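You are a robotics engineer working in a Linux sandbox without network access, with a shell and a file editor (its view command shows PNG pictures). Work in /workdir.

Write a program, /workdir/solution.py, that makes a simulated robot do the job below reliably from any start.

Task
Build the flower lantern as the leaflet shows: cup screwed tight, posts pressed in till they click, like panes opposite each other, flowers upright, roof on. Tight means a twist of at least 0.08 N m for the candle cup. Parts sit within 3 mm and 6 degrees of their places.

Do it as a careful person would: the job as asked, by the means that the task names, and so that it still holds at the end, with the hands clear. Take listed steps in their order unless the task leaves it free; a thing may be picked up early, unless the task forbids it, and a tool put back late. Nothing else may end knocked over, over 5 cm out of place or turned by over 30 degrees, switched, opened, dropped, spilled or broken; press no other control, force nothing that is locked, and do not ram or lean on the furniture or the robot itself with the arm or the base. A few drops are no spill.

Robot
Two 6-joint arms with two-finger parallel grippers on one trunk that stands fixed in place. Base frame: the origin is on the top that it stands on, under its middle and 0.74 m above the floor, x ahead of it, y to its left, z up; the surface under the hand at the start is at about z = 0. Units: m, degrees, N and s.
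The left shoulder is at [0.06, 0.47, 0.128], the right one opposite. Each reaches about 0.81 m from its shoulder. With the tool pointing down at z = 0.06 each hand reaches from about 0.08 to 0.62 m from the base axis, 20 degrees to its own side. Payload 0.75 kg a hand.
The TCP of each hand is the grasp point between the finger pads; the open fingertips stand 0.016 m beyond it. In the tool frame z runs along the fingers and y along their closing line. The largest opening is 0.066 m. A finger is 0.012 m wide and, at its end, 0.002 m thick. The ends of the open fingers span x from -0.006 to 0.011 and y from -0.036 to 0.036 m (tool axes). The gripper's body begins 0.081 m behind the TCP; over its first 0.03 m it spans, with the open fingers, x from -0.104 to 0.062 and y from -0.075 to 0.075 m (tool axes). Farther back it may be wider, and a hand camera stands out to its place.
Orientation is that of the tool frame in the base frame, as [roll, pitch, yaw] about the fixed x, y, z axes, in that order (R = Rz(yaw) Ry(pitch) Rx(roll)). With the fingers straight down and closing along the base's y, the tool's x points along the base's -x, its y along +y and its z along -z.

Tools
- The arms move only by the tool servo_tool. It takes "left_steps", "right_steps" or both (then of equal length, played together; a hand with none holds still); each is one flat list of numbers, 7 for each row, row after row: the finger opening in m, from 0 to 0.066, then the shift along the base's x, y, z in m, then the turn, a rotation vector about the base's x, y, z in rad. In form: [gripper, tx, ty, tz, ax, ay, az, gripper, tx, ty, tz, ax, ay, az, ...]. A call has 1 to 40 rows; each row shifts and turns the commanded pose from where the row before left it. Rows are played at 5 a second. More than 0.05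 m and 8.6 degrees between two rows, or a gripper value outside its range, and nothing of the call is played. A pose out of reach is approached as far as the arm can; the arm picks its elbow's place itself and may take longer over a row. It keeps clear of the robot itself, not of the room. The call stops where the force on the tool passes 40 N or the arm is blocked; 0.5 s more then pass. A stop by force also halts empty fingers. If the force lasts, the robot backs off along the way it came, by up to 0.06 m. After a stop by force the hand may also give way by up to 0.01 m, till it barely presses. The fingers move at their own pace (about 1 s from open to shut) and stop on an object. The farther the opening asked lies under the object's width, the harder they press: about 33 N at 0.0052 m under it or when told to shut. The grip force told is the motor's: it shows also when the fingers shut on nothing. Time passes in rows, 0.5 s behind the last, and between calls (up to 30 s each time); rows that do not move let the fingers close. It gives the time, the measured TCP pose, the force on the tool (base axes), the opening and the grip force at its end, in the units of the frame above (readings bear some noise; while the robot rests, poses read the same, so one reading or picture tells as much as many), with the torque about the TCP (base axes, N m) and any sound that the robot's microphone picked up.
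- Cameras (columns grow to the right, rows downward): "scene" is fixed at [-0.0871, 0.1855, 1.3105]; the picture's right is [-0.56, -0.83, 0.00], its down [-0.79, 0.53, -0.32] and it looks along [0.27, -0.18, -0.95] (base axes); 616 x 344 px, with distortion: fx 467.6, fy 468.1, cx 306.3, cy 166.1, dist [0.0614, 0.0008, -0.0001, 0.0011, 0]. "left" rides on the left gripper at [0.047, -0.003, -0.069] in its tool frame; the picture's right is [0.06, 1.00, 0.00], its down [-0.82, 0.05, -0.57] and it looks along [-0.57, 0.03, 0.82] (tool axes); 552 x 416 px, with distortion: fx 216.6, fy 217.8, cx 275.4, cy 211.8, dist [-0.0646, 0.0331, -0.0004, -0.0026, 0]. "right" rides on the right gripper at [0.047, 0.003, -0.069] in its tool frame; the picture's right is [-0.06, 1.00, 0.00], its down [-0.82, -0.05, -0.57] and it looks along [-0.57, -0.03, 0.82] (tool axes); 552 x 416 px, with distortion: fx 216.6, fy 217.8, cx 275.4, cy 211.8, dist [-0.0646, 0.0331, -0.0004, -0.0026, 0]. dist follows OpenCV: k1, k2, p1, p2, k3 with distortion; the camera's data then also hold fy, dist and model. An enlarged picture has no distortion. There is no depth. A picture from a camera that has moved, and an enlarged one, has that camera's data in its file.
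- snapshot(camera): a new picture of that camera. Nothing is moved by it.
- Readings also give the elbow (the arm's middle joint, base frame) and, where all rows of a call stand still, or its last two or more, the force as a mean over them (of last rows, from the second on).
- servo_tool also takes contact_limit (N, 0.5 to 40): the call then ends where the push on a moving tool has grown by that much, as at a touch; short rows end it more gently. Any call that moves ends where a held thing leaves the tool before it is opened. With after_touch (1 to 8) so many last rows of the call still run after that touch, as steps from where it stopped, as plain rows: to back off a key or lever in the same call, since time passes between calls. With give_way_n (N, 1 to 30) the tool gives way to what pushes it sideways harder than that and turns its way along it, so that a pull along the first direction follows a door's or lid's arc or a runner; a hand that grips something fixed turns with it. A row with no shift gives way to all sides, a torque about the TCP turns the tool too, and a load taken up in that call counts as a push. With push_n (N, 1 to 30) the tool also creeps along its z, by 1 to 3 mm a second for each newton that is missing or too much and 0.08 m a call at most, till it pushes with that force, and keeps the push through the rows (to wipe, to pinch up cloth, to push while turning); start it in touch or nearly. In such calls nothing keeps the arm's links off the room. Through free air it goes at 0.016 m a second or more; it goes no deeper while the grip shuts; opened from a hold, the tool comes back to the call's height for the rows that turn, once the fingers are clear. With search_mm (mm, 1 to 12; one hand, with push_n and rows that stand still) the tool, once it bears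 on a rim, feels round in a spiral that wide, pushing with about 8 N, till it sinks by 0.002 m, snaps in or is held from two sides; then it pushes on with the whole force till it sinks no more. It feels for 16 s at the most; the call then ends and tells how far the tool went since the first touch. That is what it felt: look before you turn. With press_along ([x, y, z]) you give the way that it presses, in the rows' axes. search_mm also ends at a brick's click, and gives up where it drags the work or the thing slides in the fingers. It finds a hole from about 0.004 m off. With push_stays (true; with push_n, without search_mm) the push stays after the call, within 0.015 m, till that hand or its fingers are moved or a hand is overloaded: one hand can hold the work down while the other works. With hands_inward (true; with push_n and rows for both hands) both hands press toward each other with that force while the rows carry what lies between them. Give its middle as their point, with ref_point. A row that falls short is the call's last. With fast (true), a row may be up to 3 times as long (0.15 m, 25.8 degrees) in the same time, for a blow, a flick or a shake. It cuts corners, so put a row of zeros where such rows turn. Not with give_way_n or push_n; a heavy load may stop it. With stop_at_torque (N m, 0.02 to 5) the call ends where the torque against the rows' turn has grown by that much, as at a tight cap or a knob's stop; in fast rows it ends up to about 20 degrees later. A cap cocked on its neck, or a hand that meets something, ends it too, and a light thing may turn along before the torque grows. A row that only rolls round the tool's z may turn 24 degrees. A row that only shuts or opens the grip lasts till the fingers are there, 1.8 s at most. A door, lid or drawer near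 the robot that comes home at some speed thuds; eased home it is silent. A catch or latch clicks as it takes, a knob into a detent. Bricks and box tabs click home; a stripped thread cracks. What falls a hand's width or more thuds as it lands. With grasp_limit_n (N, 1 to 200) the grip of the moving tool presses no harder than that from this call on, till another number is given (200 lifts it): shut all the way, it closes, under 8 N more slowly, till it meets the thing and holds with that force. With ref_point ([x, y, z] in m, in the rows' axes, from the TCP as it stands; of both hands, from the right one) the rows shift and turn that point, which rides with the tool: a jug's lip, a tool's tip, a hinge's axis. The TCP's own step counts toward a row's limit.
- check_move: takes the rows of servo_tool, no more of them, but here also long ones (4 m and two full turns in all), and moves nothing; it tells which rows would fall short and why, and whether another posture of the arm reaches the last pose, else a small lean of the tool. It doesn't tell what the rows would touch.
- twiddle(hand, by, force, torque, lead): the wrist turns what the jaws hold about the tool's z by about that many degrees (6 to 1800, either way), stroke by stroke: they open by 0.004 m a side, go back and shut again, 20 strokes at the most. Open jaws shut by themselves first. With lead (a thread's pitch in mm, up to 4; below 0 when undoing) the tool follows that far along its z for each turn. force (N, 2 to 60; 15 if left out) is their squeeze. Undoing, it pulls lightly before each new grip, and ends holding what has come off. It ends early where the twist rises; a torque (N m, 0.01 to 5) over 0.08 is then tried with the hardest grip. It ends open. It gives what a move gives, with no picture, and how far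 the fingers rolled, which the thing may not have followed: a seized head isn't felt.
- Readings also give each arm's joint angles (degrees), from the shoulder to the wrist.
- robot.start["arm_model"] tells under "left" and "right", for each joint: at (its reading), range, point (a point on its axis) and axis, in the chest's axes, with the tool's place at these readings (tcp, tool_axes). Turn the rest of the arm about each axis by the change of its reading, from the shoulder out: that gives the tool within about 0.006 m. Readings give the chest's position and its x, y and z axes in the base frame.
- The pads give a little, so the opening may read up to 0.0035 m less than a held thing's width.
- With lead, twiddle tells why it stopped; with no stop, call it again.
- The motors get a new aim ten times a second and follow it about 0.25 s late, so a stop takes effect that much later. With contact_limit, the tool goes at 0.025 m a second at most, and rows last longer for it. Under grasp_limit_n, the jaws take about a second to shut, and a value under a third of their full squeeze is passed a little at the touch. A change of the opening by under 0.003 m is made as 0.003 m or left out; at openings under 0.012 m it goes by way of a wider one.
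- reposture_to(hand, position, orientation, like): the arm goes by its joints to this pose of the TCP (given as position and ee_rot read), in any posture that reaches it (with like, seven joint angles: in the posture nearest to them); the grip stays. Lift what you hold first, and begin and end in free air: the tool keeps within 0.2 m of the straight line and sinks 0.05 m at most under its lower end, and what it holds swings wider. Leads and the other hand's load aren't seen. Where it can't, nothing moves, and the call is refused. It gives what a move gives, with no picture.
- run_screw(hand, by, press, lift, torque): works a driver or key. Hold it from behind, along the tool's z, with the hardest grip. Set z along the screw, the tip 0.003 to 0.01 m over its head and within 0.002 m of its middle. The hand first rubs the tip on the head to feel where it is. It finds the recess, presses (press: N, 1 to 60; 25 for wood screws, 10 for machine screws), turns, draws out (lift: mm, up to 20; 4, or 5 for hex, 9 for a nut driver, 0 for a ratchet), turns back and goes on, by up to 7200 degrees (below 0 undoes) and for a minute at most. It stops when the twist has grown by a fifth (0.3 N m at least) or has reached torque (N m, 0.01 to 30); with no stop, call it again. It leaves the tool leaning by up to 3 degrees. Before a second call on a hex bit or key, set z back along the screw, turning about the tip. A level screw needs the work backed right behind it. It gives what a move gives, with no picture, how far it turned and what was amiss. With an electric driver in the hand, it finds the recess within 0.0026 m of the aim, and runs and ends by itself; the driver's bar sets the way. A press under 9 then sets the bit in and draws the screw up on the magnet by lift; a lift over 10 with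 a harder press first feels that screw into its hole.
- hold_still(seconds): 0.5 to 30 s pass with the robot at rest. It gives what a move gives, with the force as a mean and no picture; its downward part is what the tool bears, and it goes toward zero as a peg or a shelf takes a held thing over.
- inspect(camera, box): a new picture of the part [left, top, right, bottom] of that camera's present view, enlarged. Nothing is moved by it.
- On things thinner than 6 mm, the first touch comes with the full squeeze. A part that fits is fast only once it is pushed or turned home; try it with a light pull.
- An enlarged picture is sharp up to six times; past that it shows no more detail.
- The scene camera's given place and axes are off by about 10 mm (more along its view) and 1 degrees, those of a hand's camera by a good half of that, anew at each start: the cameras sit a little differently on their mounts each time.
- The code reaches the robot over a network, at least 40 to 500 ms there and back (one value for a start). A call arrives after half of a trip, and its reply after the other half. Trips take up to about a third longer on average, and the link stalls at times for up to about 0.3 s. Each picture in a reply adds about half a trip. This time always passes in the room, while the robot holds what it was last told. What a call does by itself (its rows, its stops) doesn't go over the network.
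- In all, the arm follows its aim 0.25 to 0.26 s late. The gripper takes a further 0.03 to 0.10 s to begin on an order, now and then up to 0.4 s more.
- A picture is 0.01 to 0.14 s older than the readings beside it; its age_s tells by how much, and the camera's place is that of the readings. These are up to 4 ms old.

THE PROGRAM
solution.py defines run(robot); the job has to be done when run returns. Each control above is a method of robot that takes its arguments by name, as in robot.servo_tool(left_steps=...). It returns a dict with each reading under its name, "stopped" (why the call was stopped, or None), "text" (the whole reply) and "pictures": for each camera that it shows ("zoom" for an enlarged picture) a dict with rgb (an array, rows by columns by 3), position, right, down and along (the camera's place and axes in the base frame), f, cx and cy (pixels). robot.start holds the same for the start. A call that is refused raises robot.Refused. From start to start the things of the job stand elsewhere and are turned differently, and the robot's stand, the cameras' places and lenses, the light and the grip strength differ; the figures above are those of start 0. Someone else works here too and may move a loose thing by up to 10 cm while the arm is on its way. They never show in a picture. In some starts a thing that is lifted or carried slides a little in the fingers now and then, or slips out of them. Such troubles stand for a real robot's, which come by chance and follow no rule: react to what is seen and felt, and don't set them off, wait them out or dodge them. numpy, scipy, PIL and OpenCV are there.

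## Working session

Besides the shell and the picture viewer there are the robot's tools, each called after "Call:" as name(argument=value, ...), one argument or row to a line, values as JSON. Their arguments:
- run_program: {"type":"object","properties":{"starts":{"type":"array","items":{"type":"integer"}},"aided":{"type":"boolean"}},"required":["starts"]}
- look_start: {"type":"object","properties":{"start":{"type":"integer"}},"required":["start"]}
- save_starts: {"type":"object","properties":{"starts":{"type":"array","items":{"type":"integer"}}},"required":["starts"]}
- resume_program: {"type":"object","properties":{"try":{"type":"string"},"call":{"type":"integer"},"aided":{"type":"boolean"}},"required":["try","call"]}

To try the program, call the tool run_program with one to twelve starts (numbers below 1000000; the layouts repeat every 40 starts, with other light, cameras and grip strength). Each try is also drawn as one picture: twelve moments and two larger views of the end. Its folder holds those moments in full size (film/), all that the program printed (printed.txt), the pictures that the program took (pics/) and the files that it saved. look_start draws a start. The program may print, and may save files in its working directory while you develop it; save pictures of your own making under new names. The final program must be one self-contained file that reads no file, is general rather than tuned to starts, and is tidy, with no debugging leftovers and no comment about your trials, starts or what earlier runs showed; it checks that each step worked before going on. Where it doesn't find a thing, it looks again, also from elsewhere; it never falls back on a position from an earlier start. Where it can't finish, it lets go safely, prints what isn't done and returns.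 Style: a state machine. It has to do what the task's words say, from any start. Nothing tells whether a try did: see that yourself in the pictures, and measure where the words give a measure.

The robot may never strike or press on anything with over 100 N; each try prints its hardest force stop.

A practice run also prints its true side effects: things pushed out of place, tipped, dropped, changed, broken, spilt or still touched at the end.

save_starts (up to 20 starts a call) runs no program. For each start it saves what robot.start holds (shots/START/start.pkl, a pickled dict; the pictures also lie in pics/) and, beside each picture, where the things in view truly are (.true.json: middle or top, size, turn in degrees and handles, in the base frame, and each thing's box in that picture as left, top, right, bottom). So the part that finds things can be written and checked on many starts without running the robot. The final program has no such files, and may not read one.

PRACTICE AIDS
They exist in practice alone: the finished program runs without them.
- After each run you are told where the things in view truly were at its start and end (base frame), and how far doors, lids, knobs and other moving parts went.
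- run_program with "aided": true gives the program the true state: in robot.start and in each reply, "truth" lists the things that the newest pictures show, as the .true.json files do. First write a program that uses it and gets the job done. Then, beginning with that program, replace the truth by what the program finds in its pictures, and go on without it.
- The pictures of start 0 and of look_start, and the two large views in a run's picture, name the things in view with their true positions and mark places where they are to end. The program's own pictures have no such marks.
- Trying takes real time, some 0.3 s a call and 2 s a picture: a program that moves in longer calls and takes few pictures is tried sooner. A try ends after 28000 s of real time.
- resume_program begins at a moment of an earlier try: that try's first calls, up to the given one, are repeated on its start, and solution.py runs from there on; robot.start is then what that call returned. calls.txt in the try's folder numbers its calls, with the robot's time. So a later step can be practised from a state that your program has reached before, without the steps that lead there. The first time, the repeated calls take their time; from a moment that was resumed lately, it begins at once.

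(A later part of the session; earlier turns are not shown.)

View /workdir/tmp/sc0.png

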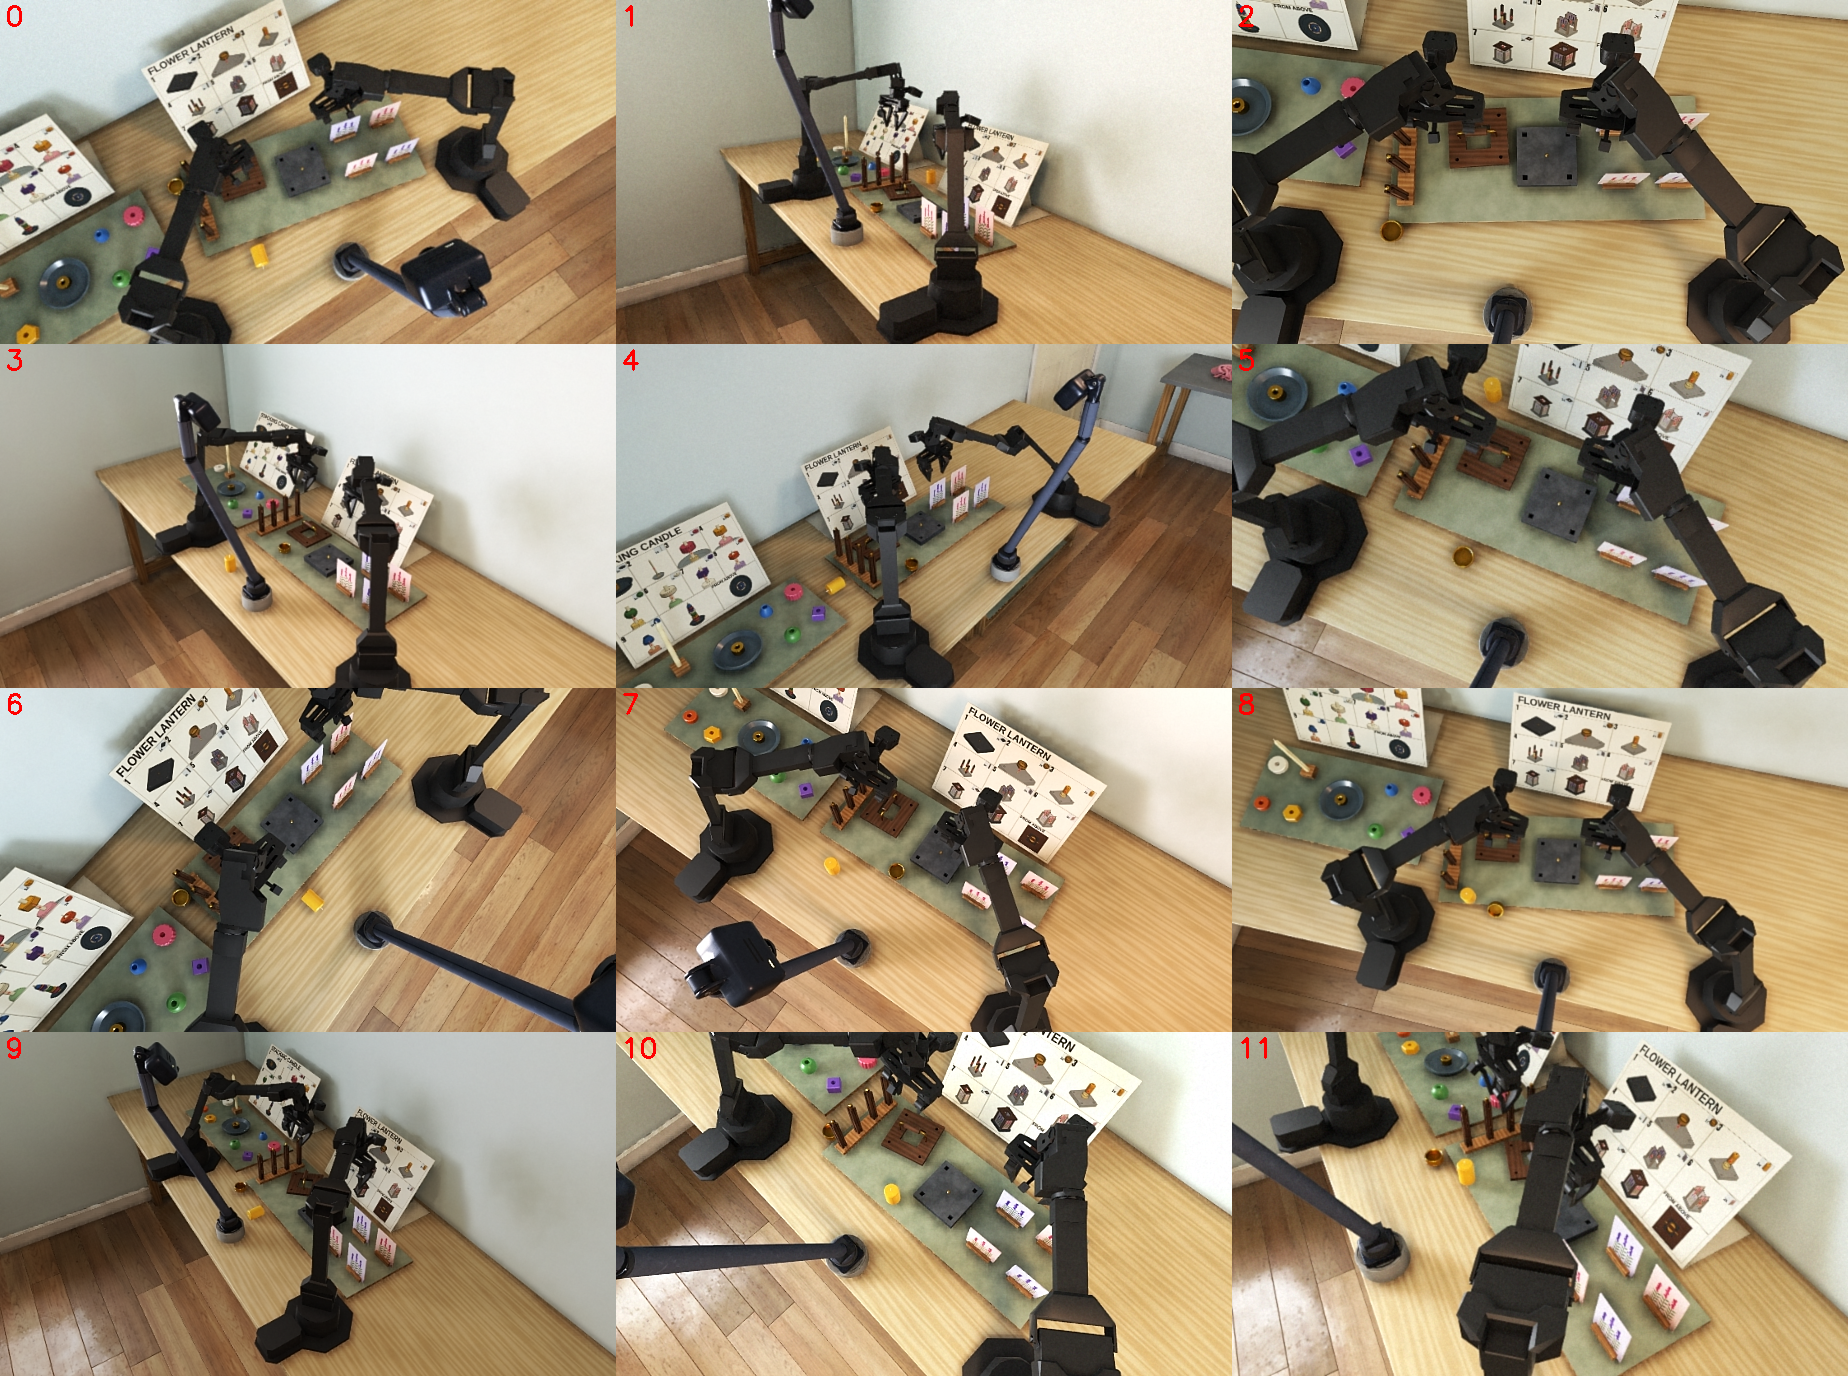

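```bash
cd /workdir; cat > solution.py <<'E'
import numpy as np
from scipy.spatial.transform import Rotation as Ro
def run(robot):
    s=robot.start
    print({k:v for k,v in s.items() if k not in('pictures','text','arm_model')})
    r=robot.servo_tool(left_steps=[0.066,-0.005,0.02,0.012,0,0,0]*8,right_steps=[0.066,-0.005,-0.03,0.015,0,0,0]*8)
    print(r['text']); print(r.keys(), r['pictures'].keys())
    r=robot.snapshot(camera='scene')
    print(r['text']); print(r.keys())
    r=robot.inspect(camera='scene',box=[270,0,450,130])
    print(r['text']); print({k:(v.shape if k=='rgb' else v) for k,v in r['pictures']['zoom'].items()})
    r=robot.inspect(camera='scene',box=[280,10,360,70])
    r=robot.inspect(camera='scene',box=[360,10,440,70])
    r=robot.inspect(camera='scene',box=[280,60,360,120])
    r=robot.inspect(camera='scene',box=[360,60,440,120])
    r=robot.inspect(camera='scene',box=[200,120,360,240])
    r=robot.inspect(camera='scene',box=[290,135,360,205])
    print(r['text']); print({k:(v.shape if k=='rgb' else v) for k,v in r['pictures']['zoom'].items()})
E
```

```text
(no output)
```

Call:
run_program(
  starts=[8],
  aided=true,
)

```text
start 8: the program ran to its end; ended at 4 s after 9 calls; force stops 0; side effects: none; picture: runs/004_start8/film.png
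truly, at the start (base frame, m): lantern plinth middle [0.325, 0.053, 0.025], turned -81.0 degrees; beeswax candle middle [0.165, 0.28, 0.043], turned -142.0 degrees; lavender pane middle [0.409, -0.09, 0.067], turned -81.0 degrees; heather pane middle [0.429, -0.214, 0.067], turned -81.0 degrees; heather pane middle [0.291, -0.109, 0.067], turned -81.0 degrees; lavender pane middle [0.311, -0.233, 0.067], turned -81.0 degrees; lantern roof middle [0.351, 0.24, 0.04], turned -81.0 degrees; candle cup middle [0.149, 0.197, 0.019], turned 107.0 degrees; grooved post middle [0.192, 0.341, 0.081], turned -81.0 degrees; grooved post middle [0.252, 0.35, 0.081], turned -81.0 degrees; grooved post middle [0.311, 0.36, 0.081], turned -81.0 degrees; grooved post middle [0.37, 0.37, 0.081], turned -81.0 degrees; flower lantern work board middle [0.325, 0.053, 0.014], turned -81.0 degrees; flower lantern leaflet middle [0.632, 0.05, 0.133], turned -90.0 degrees; purple square bead middle [0.303, 0.5, 0.024], turned -42.0 degrees; pink fluted bead middle [0.433, 0.5, 0.023], turned -90.0 degrees
truly, at the end (base frame, m): lantern plinth middle [0.325, 0.053, 0.025], turned -81.0 degrees; beeswax candle middle [0.165, 0.28, 0.043], turned -142.0 degrees; lavender pane middle [0.409, -0.09, 0.067], turned -81.0 degrees; heather pane middle [0.429, -0.214, 0.067], turned -81.0 degrees; heather pane middle [0.291, -0.109, 0.067], turned -81.0 degrees; lavender pane middle [0.311, -0.233, 0.067], turned -81.0 degrees; lantern roof middle [0.351, 0.24, 0.04], turned -81.0 degrees; candle cup middle [0.149, 0.197, 0.019], turned 107.0 degrees; grooved post middle [0.192, 0.341, 0.081], turned -81.0 degrees; grooved post middle [0.252, 0.35, 0.081], turned -81.0 degrees; grooved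 post middle [0.311, 0.36, 0.081], turned -81.0 degrees; grooved post middle [0.37, 0.37, 0.081], turned -81.0 degrees; purple square bead middle [0.303, 0.5, 0.024], turned -42.0 degrees; pink fluted bead middle [0.433, 0.5, 0.023], turned -90.0 degrees; green ball bead middle [0.293, 0.6, 0.029], turned -90.0 degrees
, 0.027], 'yaw': -81.0, 'tilt': 0, 'foot_top_z': [0.0, 0.027]}, {'name': 'flower lantern leaflet', 'centre': [0.632, 0.05, 0.133], 'size': [0.42, 0.193, 0.265], 'yaw': -90.0, 'tilt': 0, 'foot_top_z': [0.0, 0.265]}, {'name': 'purple square bead', 'centre': [0.303, 0.5, 0.024], 'size': [0.036, 0.036, 0.026], 'yaw': -42.0, 'tilt': 0, 'foot_top_z': [0.011, 0.037]}, {'name': 'pink fluted bead', 'centre': [0.433, 0.5, 0.023], 'size': [0.056, 0.056, 0.024], 'yaw': -90.0, 'tilt': 0, 'foot_top_z': [0.011, 0.035]}]}
time: 2.2
left_position: [0.2538, 0.3597, 0.3783]
left_ee_rot: [179.4, -0.9, -180.0]
left_ft_force: [0.8, -1.0, -2.8]
left_torque: [0.0, -0.2, 0.01]
left_finger_gap: 0.0659
left_grasp_force: 0.0
left_joint angles: [29.7, -17.8, 0.0, 78.7, 0.0, 120.3, 29.6]
left_elbow: [0.03, 0.4868, 0.432]
right_position: [0.3091, -0.3089, 0.3486]
right_ee_rot: [-179.8, -0.5, -179.8]
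right_ft_force: [4.4, 3.5, 3.7]
right_torque: [0.06, -0.17, -0.03]
right_finger_gap: 0.0659
right_grasp_force: 0.1
right_joint angles: [32.8, -7.1, 0.0, 74.6, 0.2, 113.2, 32.7]
right_elbow: [0.0779, -0.4579, 0.4329]
left joints allow a turn about the tool's z of: [200.0, -140.0]
right joints allow a turn about the tool's z of: [140.0, -200.0]
chest position: [0.0002, -0.0, 0.1281]
chest axes: [[1.0, 0.0, 0.0], [0.0, 1.0, 0.0], [0.0, 0.0, 1.0]]
dict_keys(['stopped', 'text', 'time', 'left_position', 'left_ee_rot', 'left_ft_force', 'left_torque', 'left_finger_gap', 'left_grasp_force', 'left_joint angles', 'left_elbow', 'right_position', 'right_ee_rot', 'right_ft_force', 'right_torque', 'right_finger_gap', 'right_grasp_force', 'right_joint angles', 'right_elbow', "left joints allow a turn about the tool's z of", "right joints allow a turn about the tool's z of", 'chest position', 'chest axes', 'truth', 'pictures']) dict_keys([])
taken
dict_keys(['stopped', 'text', 'taken', 'truth', 'pictures'])
2.69 times; it has an f, cx and cy of its own
{'position': array([-0.0171,  0.0208,  1.361 ]), 'right': array([ 0.2258, -0.9742,  0.    ]), 'down': array([-0.9369, -0.2172, -0.274 ]), 'along': array([ 0.2669,  0.0619, -0.9617]), 'f': 1257.7, 'cx': 164.8, 'cy': 442.7, 'age_s': 0.062, 'rgb': (346, 616, 3)}
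4.96 times; it has an f, cx and cy of its own
{'position': array([-0.0171,  0.0208,  1.361 ]), 'right': array([ 0.2258, -0.9742,  0.    ]), 'down': array([-0.9369, -0.2172, -0.274 ]), 'along': array([ 0.2669,  0.0619, -0.9617]), 'f': 2317.9, 'cx': 215.3, 'cy': 153.8, 'age_s': 0.083, 'rgb': (346, 616, 3)}
```

```bash
cd /workdir; ls -R runs/004_start8; cat runs/004_start8/calls.txt
```

```text
runs/004_start8:
calls.txt
film
film.png
pics
printed.txt
solution.py

runs/004_start8/film:
00_0s.png
01_0s.png
02_0s.png
03_2s.png
04_2s.png
05_2s.png
06_2s.png
07_2s.png
08_2s.png
09_4s.png
10_4s.png
11_4s.png

runs/004_start8/pics:
000_left.json
000_left.png
000_right.json
000_right.png
000_scene.json
000_scene.png
002_scene.json
002_scene.png
003_zoom.json
003_zoom.png
004_zoom.json
004_zoom.png
005_zoom.json
005_zoom.png
006_zoom.json
006_zoom.png
007_zoom.json
007_zoom.png
008_zoom.json
008_zoom.png
009_zoom.json
009_zoom.png
1 2.2 s servo_tool
2 2.3 s snapshot
3 2.5 s inspect
4 2.7 s inspect
5 2.9 s inspect
6 3.0 s inspect
7 3.2 s inspect
8 3.4 s inspect
9 3.6 s inspect
```

View /workdir/runs/004_start8/film.png

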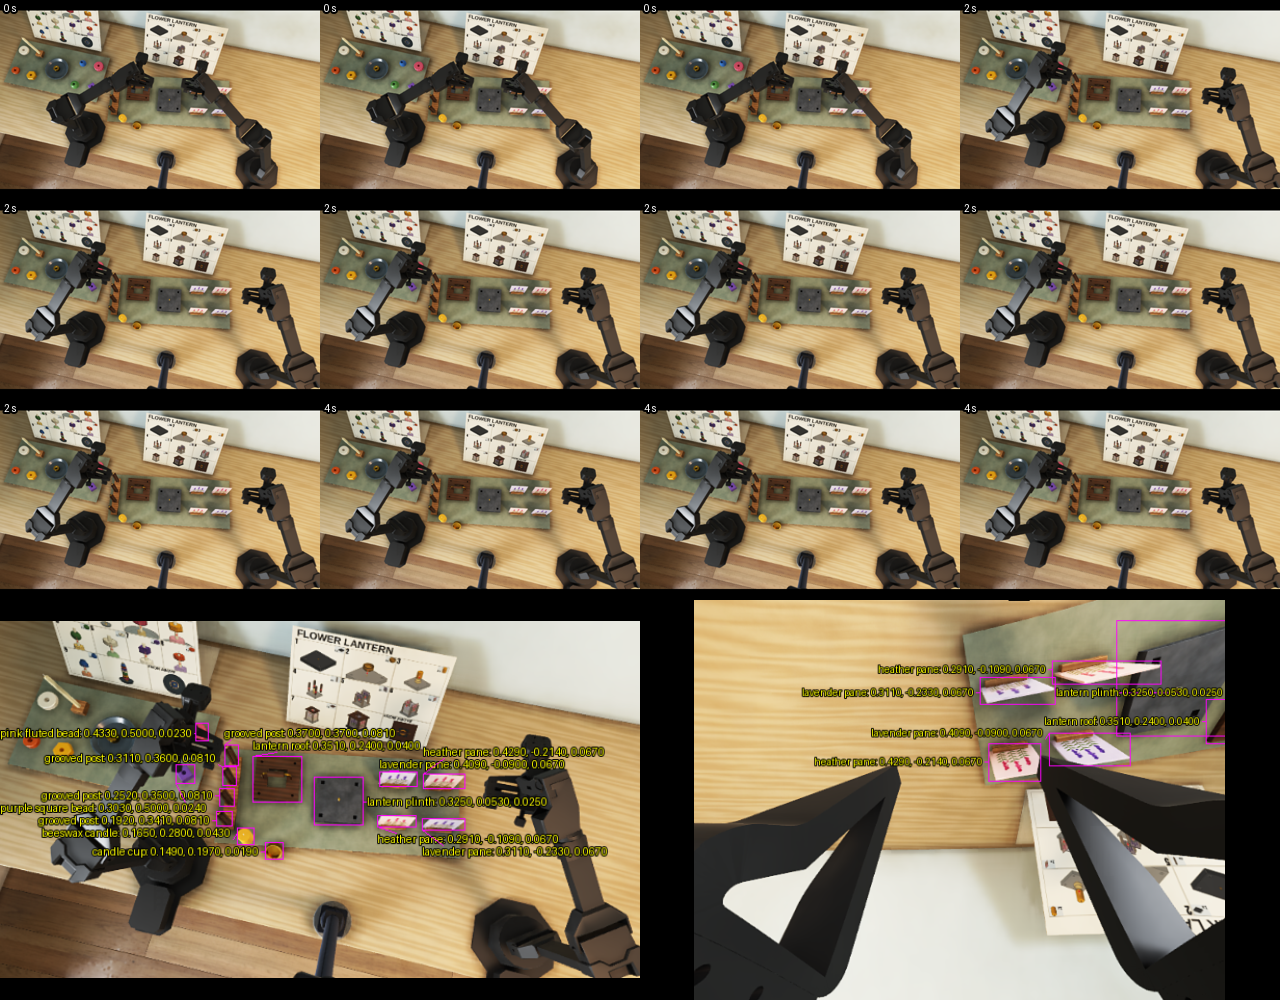

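```bash
cd /workdir; cat > tmp/mont.py <<'E'
import sys,cv2,numpy as np,glob,os
# usage: mont.py out cols scale files...
out=sys.argv[1];cols=int(sys.argv[2]);sc=float(sys.argv[3]);fs=sys.argv[4:]
ims=[]
for f in fs:
    im=cv2.imread(f); im=cv2.resize(im,None,fx=sc,fy=sc,interpolation=cv2.INTER_AREA if sc<1 else cv2.INTER_CUBIC)
    cv2.putText(im,os.path.basename(f)[:-4],(3,14),0,0.45,(0,0,255),1); ims.append(im)
H=max(i.shape[0] for i in ims);W=max(i.shape[1] for i in ims)
ims=[cv2.copyMakeBorder(i,0,H-i.shape[0],0,W-i.shape[1],0) for i in ims]
while len(ims)%cols: ims.append(ims[0]*0)
cv2.imwrite(out,np.vstack([np.hstack(ims[i:i+cols]) for i in range(0,len(ims),cols)]))
E
python3 tmp/mont.py tmp/m.png 2 1.3 runs/004_start8/pics/00[3-9]_zoom.png
```

```text
(no output)
```

View /workdir/tmp/m.png

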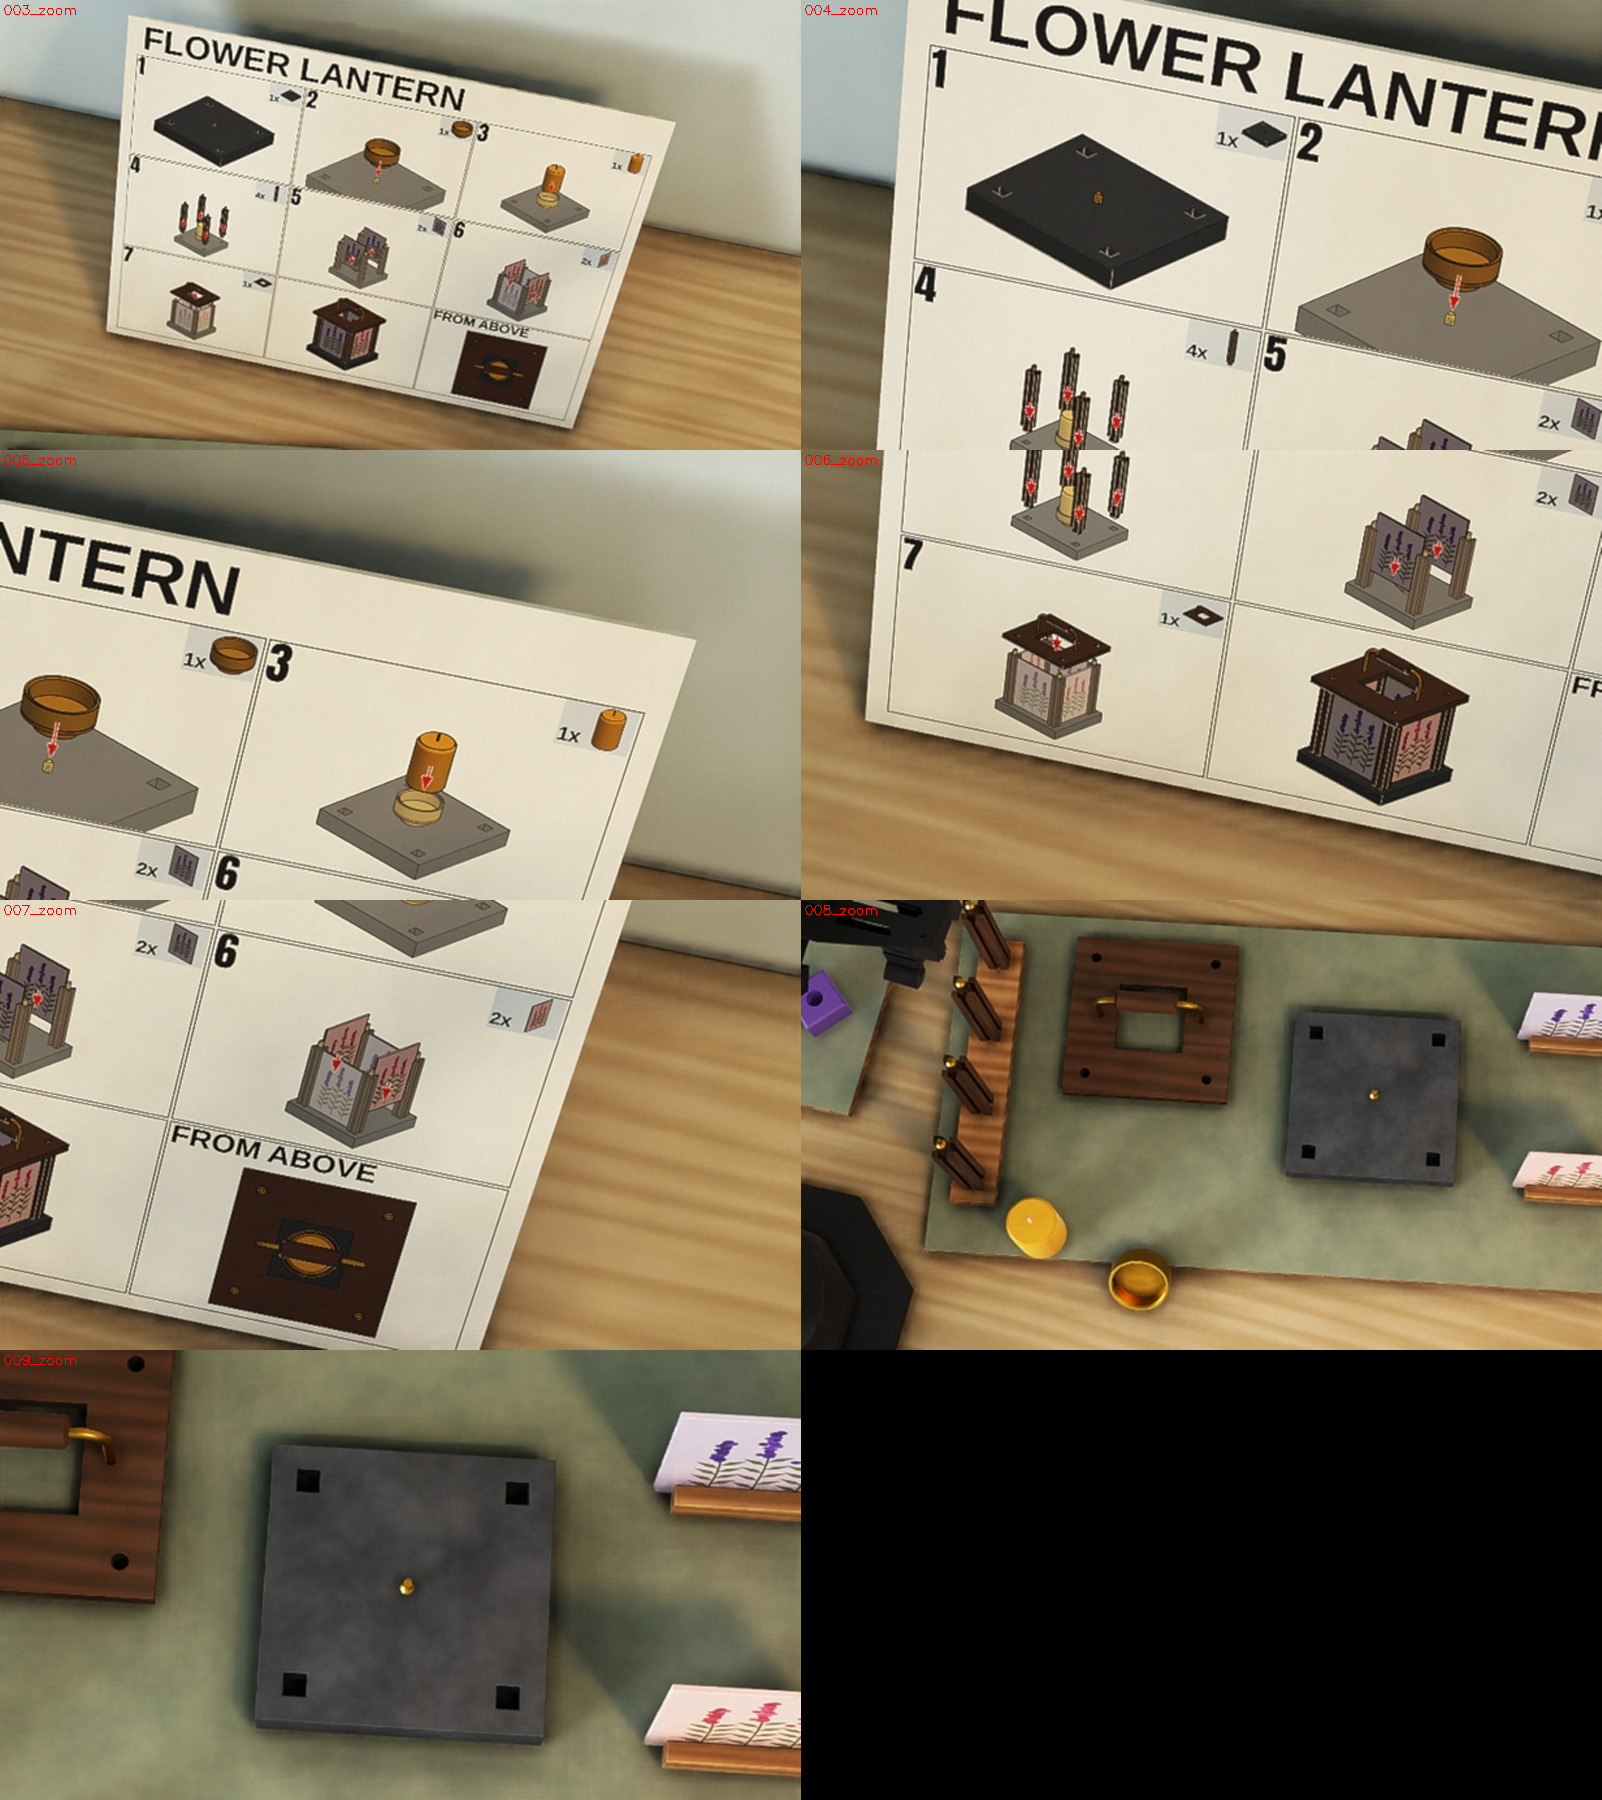

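```bash
cd /workdir; mkdir -p exp; cat > exp/lib0.py <<'E'
import numpy as np, pickle, time
from scipy.spatial.transform import Rotation as Ro
np.set_printoptions(precision=4,suppress=True,linewidth=200)
DOWN=np.diag([-1.,1,-1])
def rz(d): return Ro.from_euler('z',d,degrees=True).as_matrix()
def ry(d): return Ro.from_euler('y',d,degrees=True).as_matrix()
def rx(d): return Ro.from_euler('x',d,degrees=True).as_matrix()
class X:
    def __init__(s,robot):
        s.r=robot; s.last=robot.start; s.g={'left':0.066,'right':0.066}; s.log=[]
        for h in s.g:
            if s.last[h+'_grasp_force']>3: s.g[h]=0
            else: s.g[h]=min(0.066,s.last[h+'_finger_gap'])
    def pose(s,h):
        return np.array(s.last[h+'_position']),Ro.from_euler('xyz',s.last[h+'_ee_rot'],degrees=True).as_matrix()
    def call(s,name,**k):
        r=getattr(s.r,name)(**k)
        if 'time' in r and 'left_position' in r: s.last=r
        return r
    def step(s,h,d,rv=(0,0,0),g=None,n=None,v=0.03,tail=0,**k):
        if g is not None: s.g[h]=g
        d=np.array(d,float); rv=np.array(rv,float)
        if n is None: n=int(max(1,np.ceil(np.linalg.norm(d)/v),np.ceil(np.linalg.norm(rv)/0.12)))
        rows=[s.g[h],*(d/n),*(rv/n)]*n+[s.g[h],0,0,0,0,0,0]*tail
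        return s.call('servo_tool',**{h+'_steps':[float(x) for x in rows]},**k)
    def go(s,h,p,R,g=None,**k):
        p0,R0=s.pose(h)
        r=s.step(h,np.array(p)-p0,Ro.from_matrix(R@R0.T).as_rotvec(),g,**k)
        p1,R1=s.pose(h)
        print('go',h,np.array(p),'err mm',(p1-p)*1000,'deg',np.degrees(Ro.from_matrix(R1@R.T).as_rotvec()),r['stopped'],'J',r[h+'_joint angles'],'F',r[h+'_ft_force'])
        return r
    def show(s,h,tag=''):
        r=s.last
        print(tag,'t',r['time'],'p',r[h+'_position'],'rot',r[h+'_ee_rot'],'F',r[h+'_ft_force'],'T',r[h+'_torque'],'gap',r[h+'_finger_gap'],r[h+'_grasp_force'],'stop',r['stopped'],[k for k in r if k not in s.r.start and 'allow' not in k])
    def pic(s,cam,box=None,tag=''):
        r=s.call('snapshot',camera=cam) if box is None else s.call('inspect',camera=cam,box=[int(b) for b in box])
        p=list(r['pictures'].values())[0]
        s.log.append(dict(pic=p,cam=cam,box=box,tag=tag,read={k:v for k,v in s.last.items() if k not in('pictures','truth')},truth=r.get('truth')))
        return p
    def save(s): pickle.dump(s.log,open('log.pkl','wb'))
    def look(s,h,target,dist,az,el):
        # camera at dist from target, looking along azimuth az, el degrees below horizontal
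        R=rz(az)@ry(el-55.2)@DOWN
        along=R@np.array([-0.57,0,0.82])
        c=np.array(target)-dist*along
        return s.go(h,c-R@np.array([0.047,0,-0.069]),R)
E
cat exp/lib0.py > solution.py; cat >> solution.py <<'E'
def run(robot):
    x=X(robot)
    x.go('right',[0.25,-0.35,0.28],DOWN)
    # repeated zero moves: does the aim persist?
    for i in range(3):
        x.step('right',[0,0,0]); x.show('right','zero')
    for i in range(6):
        x.step('right',[0.001,0,0]); x.show('right','1mm x')
    for i in range(6):
        x.step('right',[-0.001,0,0]); x.show('right','-1mm x')
    for i in range(4):
        x.step('right',[0,0,0.001]); x.show('right','1mm z')
    for i in range(4):
        x.step('right',[0,0.001,0]); x.show('right','1mm y')
    h='left'
    x.go(h,[0.30,0.1,0.24],DOWN)
    x.look(h,[0.313,0,0.03],0.22,0,70); x.pic(h); x.pic(h,[184,139,368,278])
    x.look(h,[0.313,0,0.03],0.16,0,60); x.pic(h); x.pic(h,[184,139,368,278]); x.pic(h,[230,173,322,242])
    x.go(h,[0.30,0.1,0.24],DOWN)
    x.look(h,[0.368,0.18,0.04],0.2,0,65); x.pic(h); x.pic(h,[160,120,392,296])
    x.go(h,[0.25,0.15,0.24],DOWN)
    x.look(h,[0.226,0.151,0.024],0.16,0,55); x.pic(h); x.pic(h,[230,173,322,242])
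    x.go(h,[0.25,0.25,0.26],DOWN)
    x.look(h,[0.228,0.305,0.145],0.14,0,75); x.pic(h); x.pic(h,[230,173,322,242])
    x.look(h,[0.228,0.305,0.145],0.14,0,50); x.pic(h); x.pic(h,[230,173,322,242]); x.pic(h,[138,50,414,258])
    h='right'
    x.look(h,[0.253,-0.28,0.10],0.2,0,50); x.pic(h); x.pic(h,[184,139,368,278])
    x.step(h,[0,0,0],g=0.0,n=6); x.pic(h); x.pic(h,[230,173,322,242]); x.show(h)
    x.step(h,[0,0,0],g=0.02,n=6); x.pic(h); x.show(h)
    x.save()
E
```

```text
(no output)
```

Call:
run_program(
  starts=[3],
  aided=true,
)

```text
start 3: the program ran to its end; ended at 45 s after 56 calls; force stops 0; side effects: none; picture: runs/005_start3/film.png
truly, at the start (base frame, m): lantern plinth middle [0.313, 0.0, 0.025], turned -90.0 degrees; beeswax candle middle [0.02, 0.201, 0.032], turned 42.0 degrees; lavender pane middle [0.373, -0.155, 0.067], turned -90.0 degrees; heather pane middle [0.373, -0.28, 0.067], turned -90.0 degrees; heather pane middle [0.253, -0.155, 0.067], turned -90.0 degrees; lavender pane middle [0.253, -0.28, 0.067], turned -90.0 degrees; lantern roof middle [0.368, 0.18, 0.04], turned -90.0 degrees; candle cup middle [0.226, 0.151, 0.024], turned -144.0 degrees; grooved post middle [0.228, 0.305, 0.081], turned -90.0 degrees; grooved post middle [0.288, 0.305, 0.081], turned -90.0 degrees; grooved post middle [0.348, 0.305, 0.081], turned -90.0 degrees; grooved post middle [0.408, 0.305, 0.081], turned -90.0 degrees; flower lantern work board middle [0.313, 0.0, 0.014], turned -90.0 degrees; pink fluted bead middle [0.383, 0.45, 0.023], turned -90.0 degrees; flower lantern leaflet middle [0.566, 0.017, 0.133], turned -90.0 degrees; purple square bead middle [0.253, 0.45, 0.024], turned -42.0 degrees
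truly, at the end (base frame, m): lantern plinth middle [0.313, 0.0, 0.025], turned -90.0 degrees; beeswax candle middle [0.02, 0.201, 0.032], turned 42.0 degrees; heather pane middle [0.373, -0.28, 0.067], turned -90.0 degrees; heather pane middle [0.253, -0.155, 0.067], turned -90.0 degrees; lavender pane middle [0.253, -0.28, 0.067], turned -90.0 degrees; lantern roof middle [0.368, 0.18, 0.04], turned -90.0 degrees; candle cup middle [0.226, 0.151, 0.024], turned -144.0 degrees; grooved post middle [0.228, 0.305, 0.081], turned -90.0 degrees; grooved post middle [0.288, 0.305, 0.081], turned -90.0 degrees; grooved post middle [0.348, 0.305, 0.081], turned -90.0 degrees; grooved post middle [0.408, 0.305, 0.081], turned -90.0 degrees; purple square bead middle [0.253, 0.45, 0.024], turned -42.0 degrees; pink fluted bead middle [0.383, 0.45, 0.023], turned -90.0 degrees; green ball bead middle [0.243, 0.55, 0.029], turned -90.0 degrees; flower lantern work board middle [0.313, 0.0, 0.014], turned -90.0 degrees; candle dish middle [0.313, 0.68, 0.026], turned -90.0 degrees
59 0.0 stop None []
1mm y t 18.9 p [0.2491, -0.3508, 0.2855] rot [179.9, -0.3, -180.0] F [-1.5, -1.4, -4.0] T [-0.04, 0.02, -0.03] gap 0.0659 0.1 stop None []
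1mm y t 19.8 p [0.2488, -0.3497, 0.2861] rot [179.8, -0.2, -180.0] F [-3.5, -2.4, -4.7] T [-0.05, -0.02, 0.0] gap 0.0659 0.1 stop None []
1mm y t 20.5 p [0.2484, -0.3488, 0.2863] rot [179.8, -0.2, -180.0] F [-3.7, -2.8, -3.1] T [-0.11, 0.03, 0.01] gap 0.0659 0.1 stop None []
go left [0.3  0.1  0.24] err mm [-1.6  0.9  0.2] deg [ 0.3    -0.0008 -0.3   ] None J [57.2, 16.7, 0.0, 65.4, -0.2, 98.2, 56.9] F [-4.2, 7.8, -4.7]
go left [0.2657 0.     0.1577] err mm [ 2.6423  2.2    -1.7311] deg [ 0.2936 -0.5985  0.5249] None J [61.2, 39.2, 0.0, 45.7, 12.7, 102.0, 63.6] F [-6.1, 10.3, -3.3]
go left [0.2742 0.     0.0957] err mm [ -1.6598  -0.3    -10.9804] deg [ 0.6979  1.0994 -0.1653] None J [63.8, 37.7, 0.0, 61.1, 5.0, 84.6, 63.0] F [6.1, -12.7, 0.6]
go left [0.3  0.1  0.24] err mm [ 0.9 -4.3  0.4] deg [ 0.1003  0.1998 -0.2002] None J [57.2, 18.0, 0.0, 63.3, 0.1, 98.9, 56.9] F [0.4, -1.8, -4.6]
go left [0.3181 0.18   0.145 ] err mm [0.2524 1.9    7.7822] deg [-0.4909 -0.5021  0.5829] None J [44.5, 10.8, 0.0, 91.1, 7.0, 84.5, 44.0] F [7.3, -7.1, 0.8]
go left [0.25 0.15 0.24] err mm [-1.2 -2.5 -2.4] deg [ 0.1016  0.2995 -0.6003] None J [59.5, 2.9, 0.0, 84.7, 0.2, 92.7, 58.9] F [0.5, -0.8, -3.6]
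go left [0.1816 0.151  0.086 ] err mm [ 1.7168  4.     13.1547] deg [-1.298  -1.1022  0.183 ] None J [69.0, 0.4, 0.0, 115.1, -0.8, 62.9, 69.5] F [-0.1, -0.2, 2.5]
go left [0.25 0.25 0.26] err mm [ -1.6  -3.8 -11.6] deg [ 1.4008  0.8987 -0.111 ] None J [50.0, -11.5, 0.0, 98.8, -0.2, 94.4, 49.8] F [-0.5, -0.4, -3.4]
go left [0.2127 0.305  0.1992] err mm [ 2.3467 -1.      8.4971] deg [-0.6589 -0.8011  0.4325] None J [36.6, -15.7, 0.0, 112.7, 12.0, 97.8, 37.0] F [4.1, -4.3, 1.1]
go left [0.1912 0.305  0.1876] err mm [-1.684   3.4     1.1612] deg [-0.2989  0.6    -0.0256] None J [54.8, -30.7, 0.0, 126.1, -3.6, 81.7, 55.2] F [1.7, -3.2, 2.1]
go right [ 0.1777 -0.28    0.1885] err mm [0.6343 0.8    3.5634] deg [ 0.1988 -0.2003 -0.1815] None J [62.4, -27.2, 0.0, 123.1, -4.7, 81.4, 63.1] F [0.0, 1.0, 4.4]
 t 42.6 p [0.1784, -0.2796, 0.1899] rot [179.9, 5.5, 179.8] F [1.2, 2.4, 2.9] T [-0.1, 0.13, -0.04] gap 0.0 24.8 stop None ['left_mean force', 'right_mean force']
 t 45.0 p [0.1783, -0.2797, 0.1896] rot [179.9, 5.4, 179.8] F [0.5, 1.1, 0.7] T [0.01, 0.07, -0.04] gap 0.0199 0.1 stop None ['left_mean force', 'right_mean force']
```

```bash
cd /workdir; head -22 runs/005_start3/printed.txt; ls runs/005_start3 runs/005_start3/pics | tr '\n' ' '; python3 tmp/mont.py tmp/m.png 3 1 $(ls runs/005_start3/pics/*.png | grep -v 000_ | head -9)
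```

```text
go right [ 0.25 -0.35  0.28] err mm [1.5 1.4 4.3] deg [ 0.4003 -0.2996  0.101 ] None J [32.3, -24.3, 0.0, 103.2, 0.2, 100.7, 32.2] F [4.7, 2.6, 2.6]
zero t 3.0 p [0.2512, -0.3488, 0.2839] rot [179.6, 0.2, -179.9] F [4.8, 3.6, 3.4] T [0.06, -0.21, -0.05] gap 0.0659 0.1 stop None ['left_mean force', 'right_mean force']
zero t 3.8 p [0.2511, -0.3489, 0.2838] rot [179.6, 0.2, -179.9] F [3.8, 2.5, 2.9] T [0.08, -0.22, 0.0] gap 0.0659 0.0 stop None ['left_mean force', 'right_mean force']
zero t 4.6 p [0.251, -0.3484, 0.2836] rot [179.6, 0.1, -179.9] F [3.0, 3.6, 3.0] T [0.05, -0.2, -0.02] gap 0.0659 0.1 stop None ['left_mean force', 'right_mean force']
1mm x t 5.4 p [0.2511, -0.3499, 0.2835] rot [179.7, 0.1, -179.9] F [0.8, 2.4, -0.5] T [0.03, -0.21, 0.0] gap 0.0659 0.1 stop None []
1mm x t 6.2 p [0.2514, -0.3503, 0.2835] rot [179.7, 0.1, -179.9] F [-1.3, 0.2, -0.5] T [0.03, -0.14, -0.04] gap 0.0659 0.0 stop None []
1mm x t 7.0 p [0.2516, -0.3506, 0.2838] rot [179.7, 0.1, -179.9] F [-1.8, -0.8, -2.7] T [-0.04, -0.09, -0.03] gap 0.0659 0.1 stop None []
1mm x t 7.8 p [0.2521, -0.3515, 0.2838] rot [179.7, 0.1, -179.9] F [-2.8, -1.2, -3.5] T [-0.01, -0.05, -0.03] gap 0.0659 0.0 stop None []
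1mm x t 8.6 p [0.2523, -0.3514, 0.2837] rot [179.7, 0.1, -179.9] F [-1.9, 0.1, -1.4] T [-0.1, 0.07, -0.03] gap 0.0659 0.1 stop None []
1mm x t 9.4 p [0.2534, -0.3521, 0.2832] rot [179.7, 0.0, -179.8] F [-3.1, -1.6, -2.8] T [-0.08, 0.0, -0.05] gap 0.0659 0.2 stop None []
-1mm x t 10.2 p [0.2536, -0.3522, 0.2833] rot [179.7, 0.0, -179.9] F [-1.9, -1.0, -1.4] T [-0.08, -0.02, 0.02] gap 0.0659 0.1 stop None []
-1mm x t 11.0 p [0.2537, -0.3522, 0.2833] rot [179.7, 0.0, 180.0] F [-0.4, -0.5, -0.3] T [-0.05, -0.06, 0.01] gap 0.0659 0.0 stop None []
-1mm x t 11.8 p [0.2534, -0.3516, 0.2833] rot [179.7, 0.0, 180.0] F [3.0, 1.0, 0.7] T [-0.01, -0.08, -0.02] gap 0.0659 0.0 stop None []
-1mm x t 12.6 p [0.2528, -0.3509, 0.2833] rot [179.7, 0.0, 180.0] F [2.5, 0.7, -0.1] T [0.01, -0.12, -0.02] gap 0.0659 0.0 stop None []
-1mm x t 13.4 p [0.2525, -0.3506, 0.2833] rot [179.7, 0.0, 180.0] F [3.1, 1.5, 1.9] T [0.0, -0.09, -0.04] gap 0.0659 0.0 stop None []
-1mm x t 14.2 p [0.252, -0.3507, 0.2837] rot [179.7, 0.0, 180.0] F [3.9, 1.8, 3.3] T [0.01, -0.16, 0.0] gap 0.0659 0.0 stop None []
1mm z t 15.0 p [0.2517, -0.3507, 0.2838] rot [179.7, 0.0, 180.0] F [4.6, 1.7, 1.2] T [0.04, -0.19, 0.01] gap 0.0659 0.0 stop None []
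1mm z t 15.8 p [0.2503, -0.3511, 0.2838] rot [179.8, -0.3, 180.0] F [1.2, 1.2, -1.8] T [0.05, -0.19, 0.0] gap 0.0659 0.1 stop None []
1mm z t 16.6 p [0.2503, -0.3511, 0.2839] rot [179.8, -0.2, 180.0] F [0.7, 0.3, -1.9] T [0.06, -0.19, 0.0] gap 0.0659 0.1 stop None []
1mm z t 17.4 p [0.2495, -0.3514, 0.2851] rot [179.9, -0.4, 180.0] F [-2.2, -0.8, -4.0] T [0.09, -0.21, 0.03] gap 0.0659 0.1 stop None []
1mm y t 18.1 p [0.2495, -0.3514, 0.2854] rot [179.9, -0.4, 180.0] F [0.7, -1.2, -4.3] T [0.11, -0.21, -0.01] gap 0.0659 0.0 stop None []
1mm y t 18.9 p [0.2491, -0.3508, 0.2855] rot [179.9, -0.3, -180.0] F [-1.5, -1.4, -4.0] T [-0.04, 0.02, -0.03] gap 0.0659 0.1 stop None []
runs/005_start3: calls.txt film film.png log.pkl pics printed.txt solution.py  runs/005_start3/pics: 000_left.json 000_left.png 000_right.json 000_right.png 000_scene.json 000_scene.png 031_left.json 031_left.png 032_zoom.json 032_zoom.png 034_left.json 034_left.png 035_zoom.json 035_zoom.png 036_zoom.json 036_zoom.png 040_left.json 040_left.png 041_zoom.json 041_zoom.png 045_left.json 045_left.png 046_zoom.json 046_zoom.png 049_left.json 049_left.png 050_zoom.json 050_zoom.png 053_left.json 053_left.png 054_zoom.json 054_zoom.png 055_zoom.json 055_zoom.png 057_right.json 057_right.png 058_zoom.json 058_zoom.png 060_right.json 060_right.png 061_zoom.json 061_zoom.png 064_right.json 064_right.png 
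```

View /workdir/tmp/m.png

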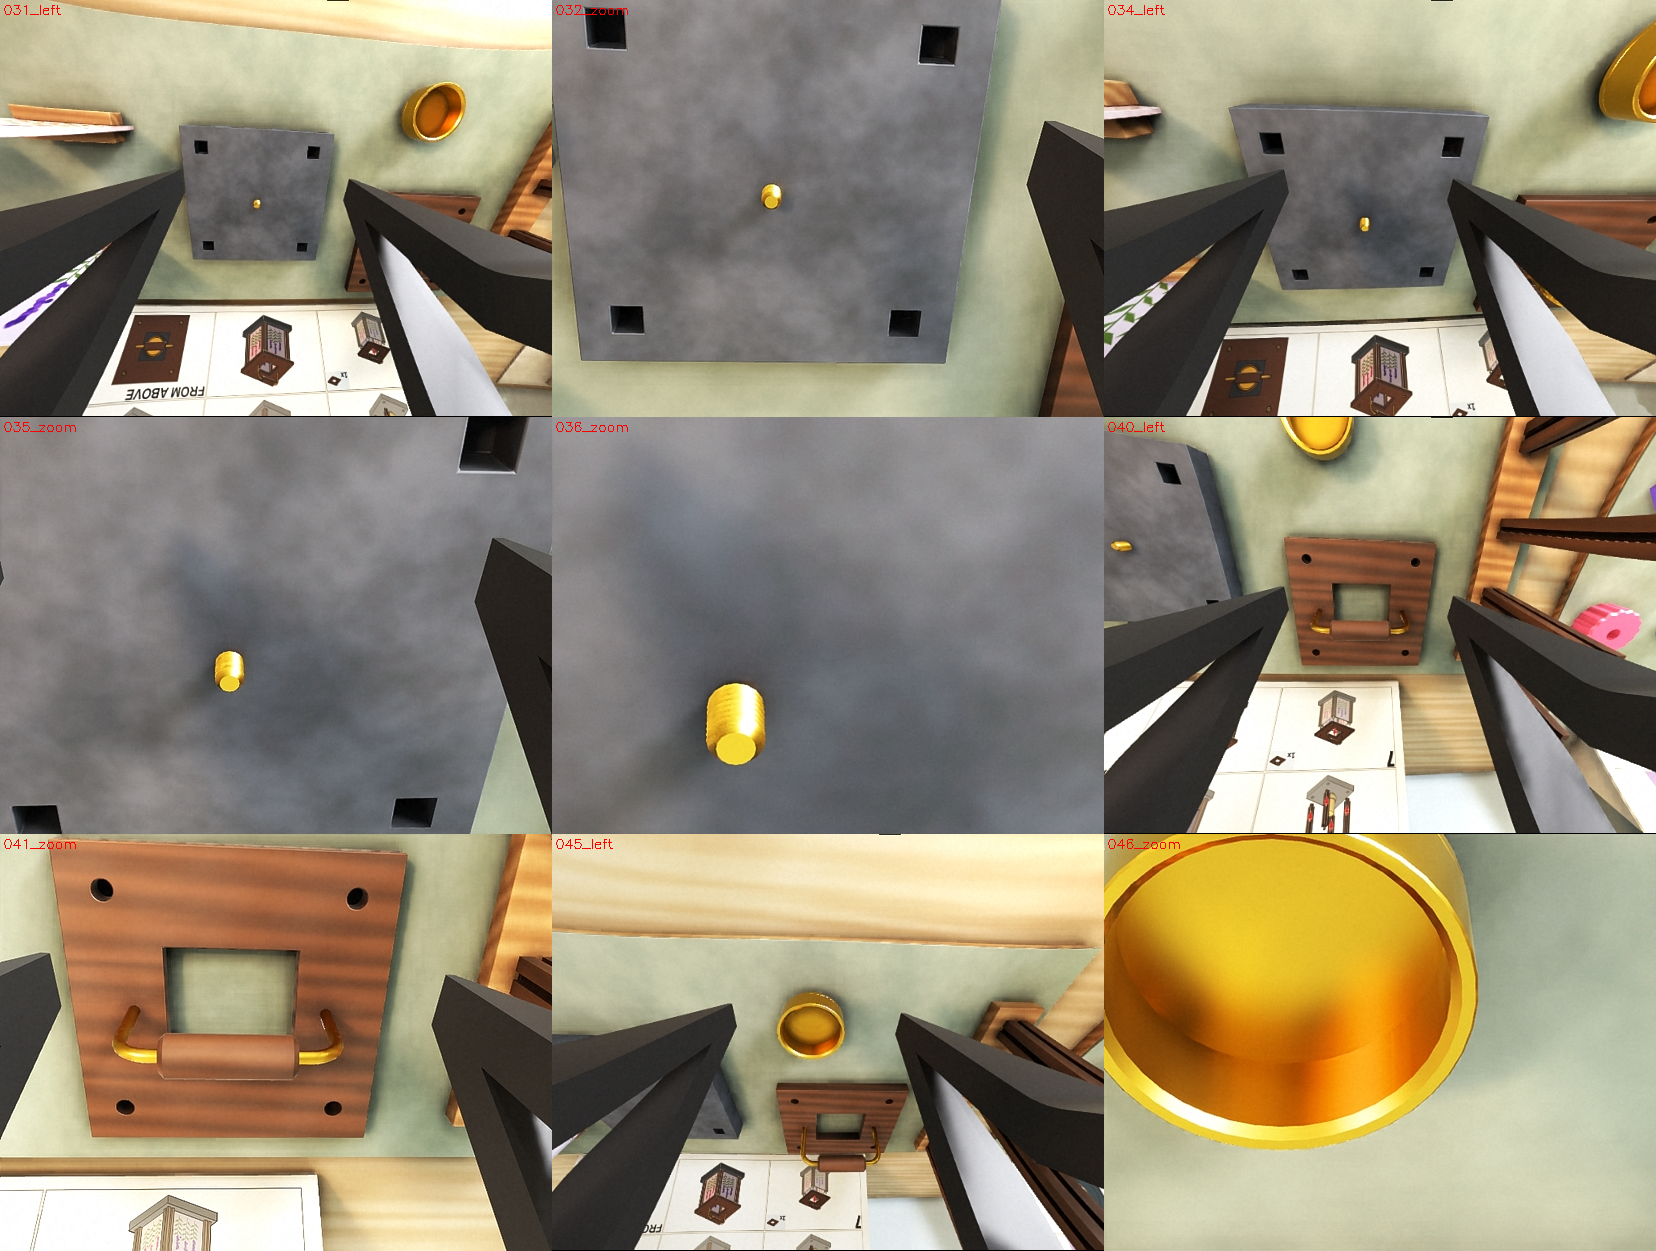

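```bash
cd /workdir; python3 tmp/mont.py tmp/m.png 3 1 $(ls runs/005_start3/pics/*.png | grep -v 000_ | tail -n +10)
```

```text
(no output)
```

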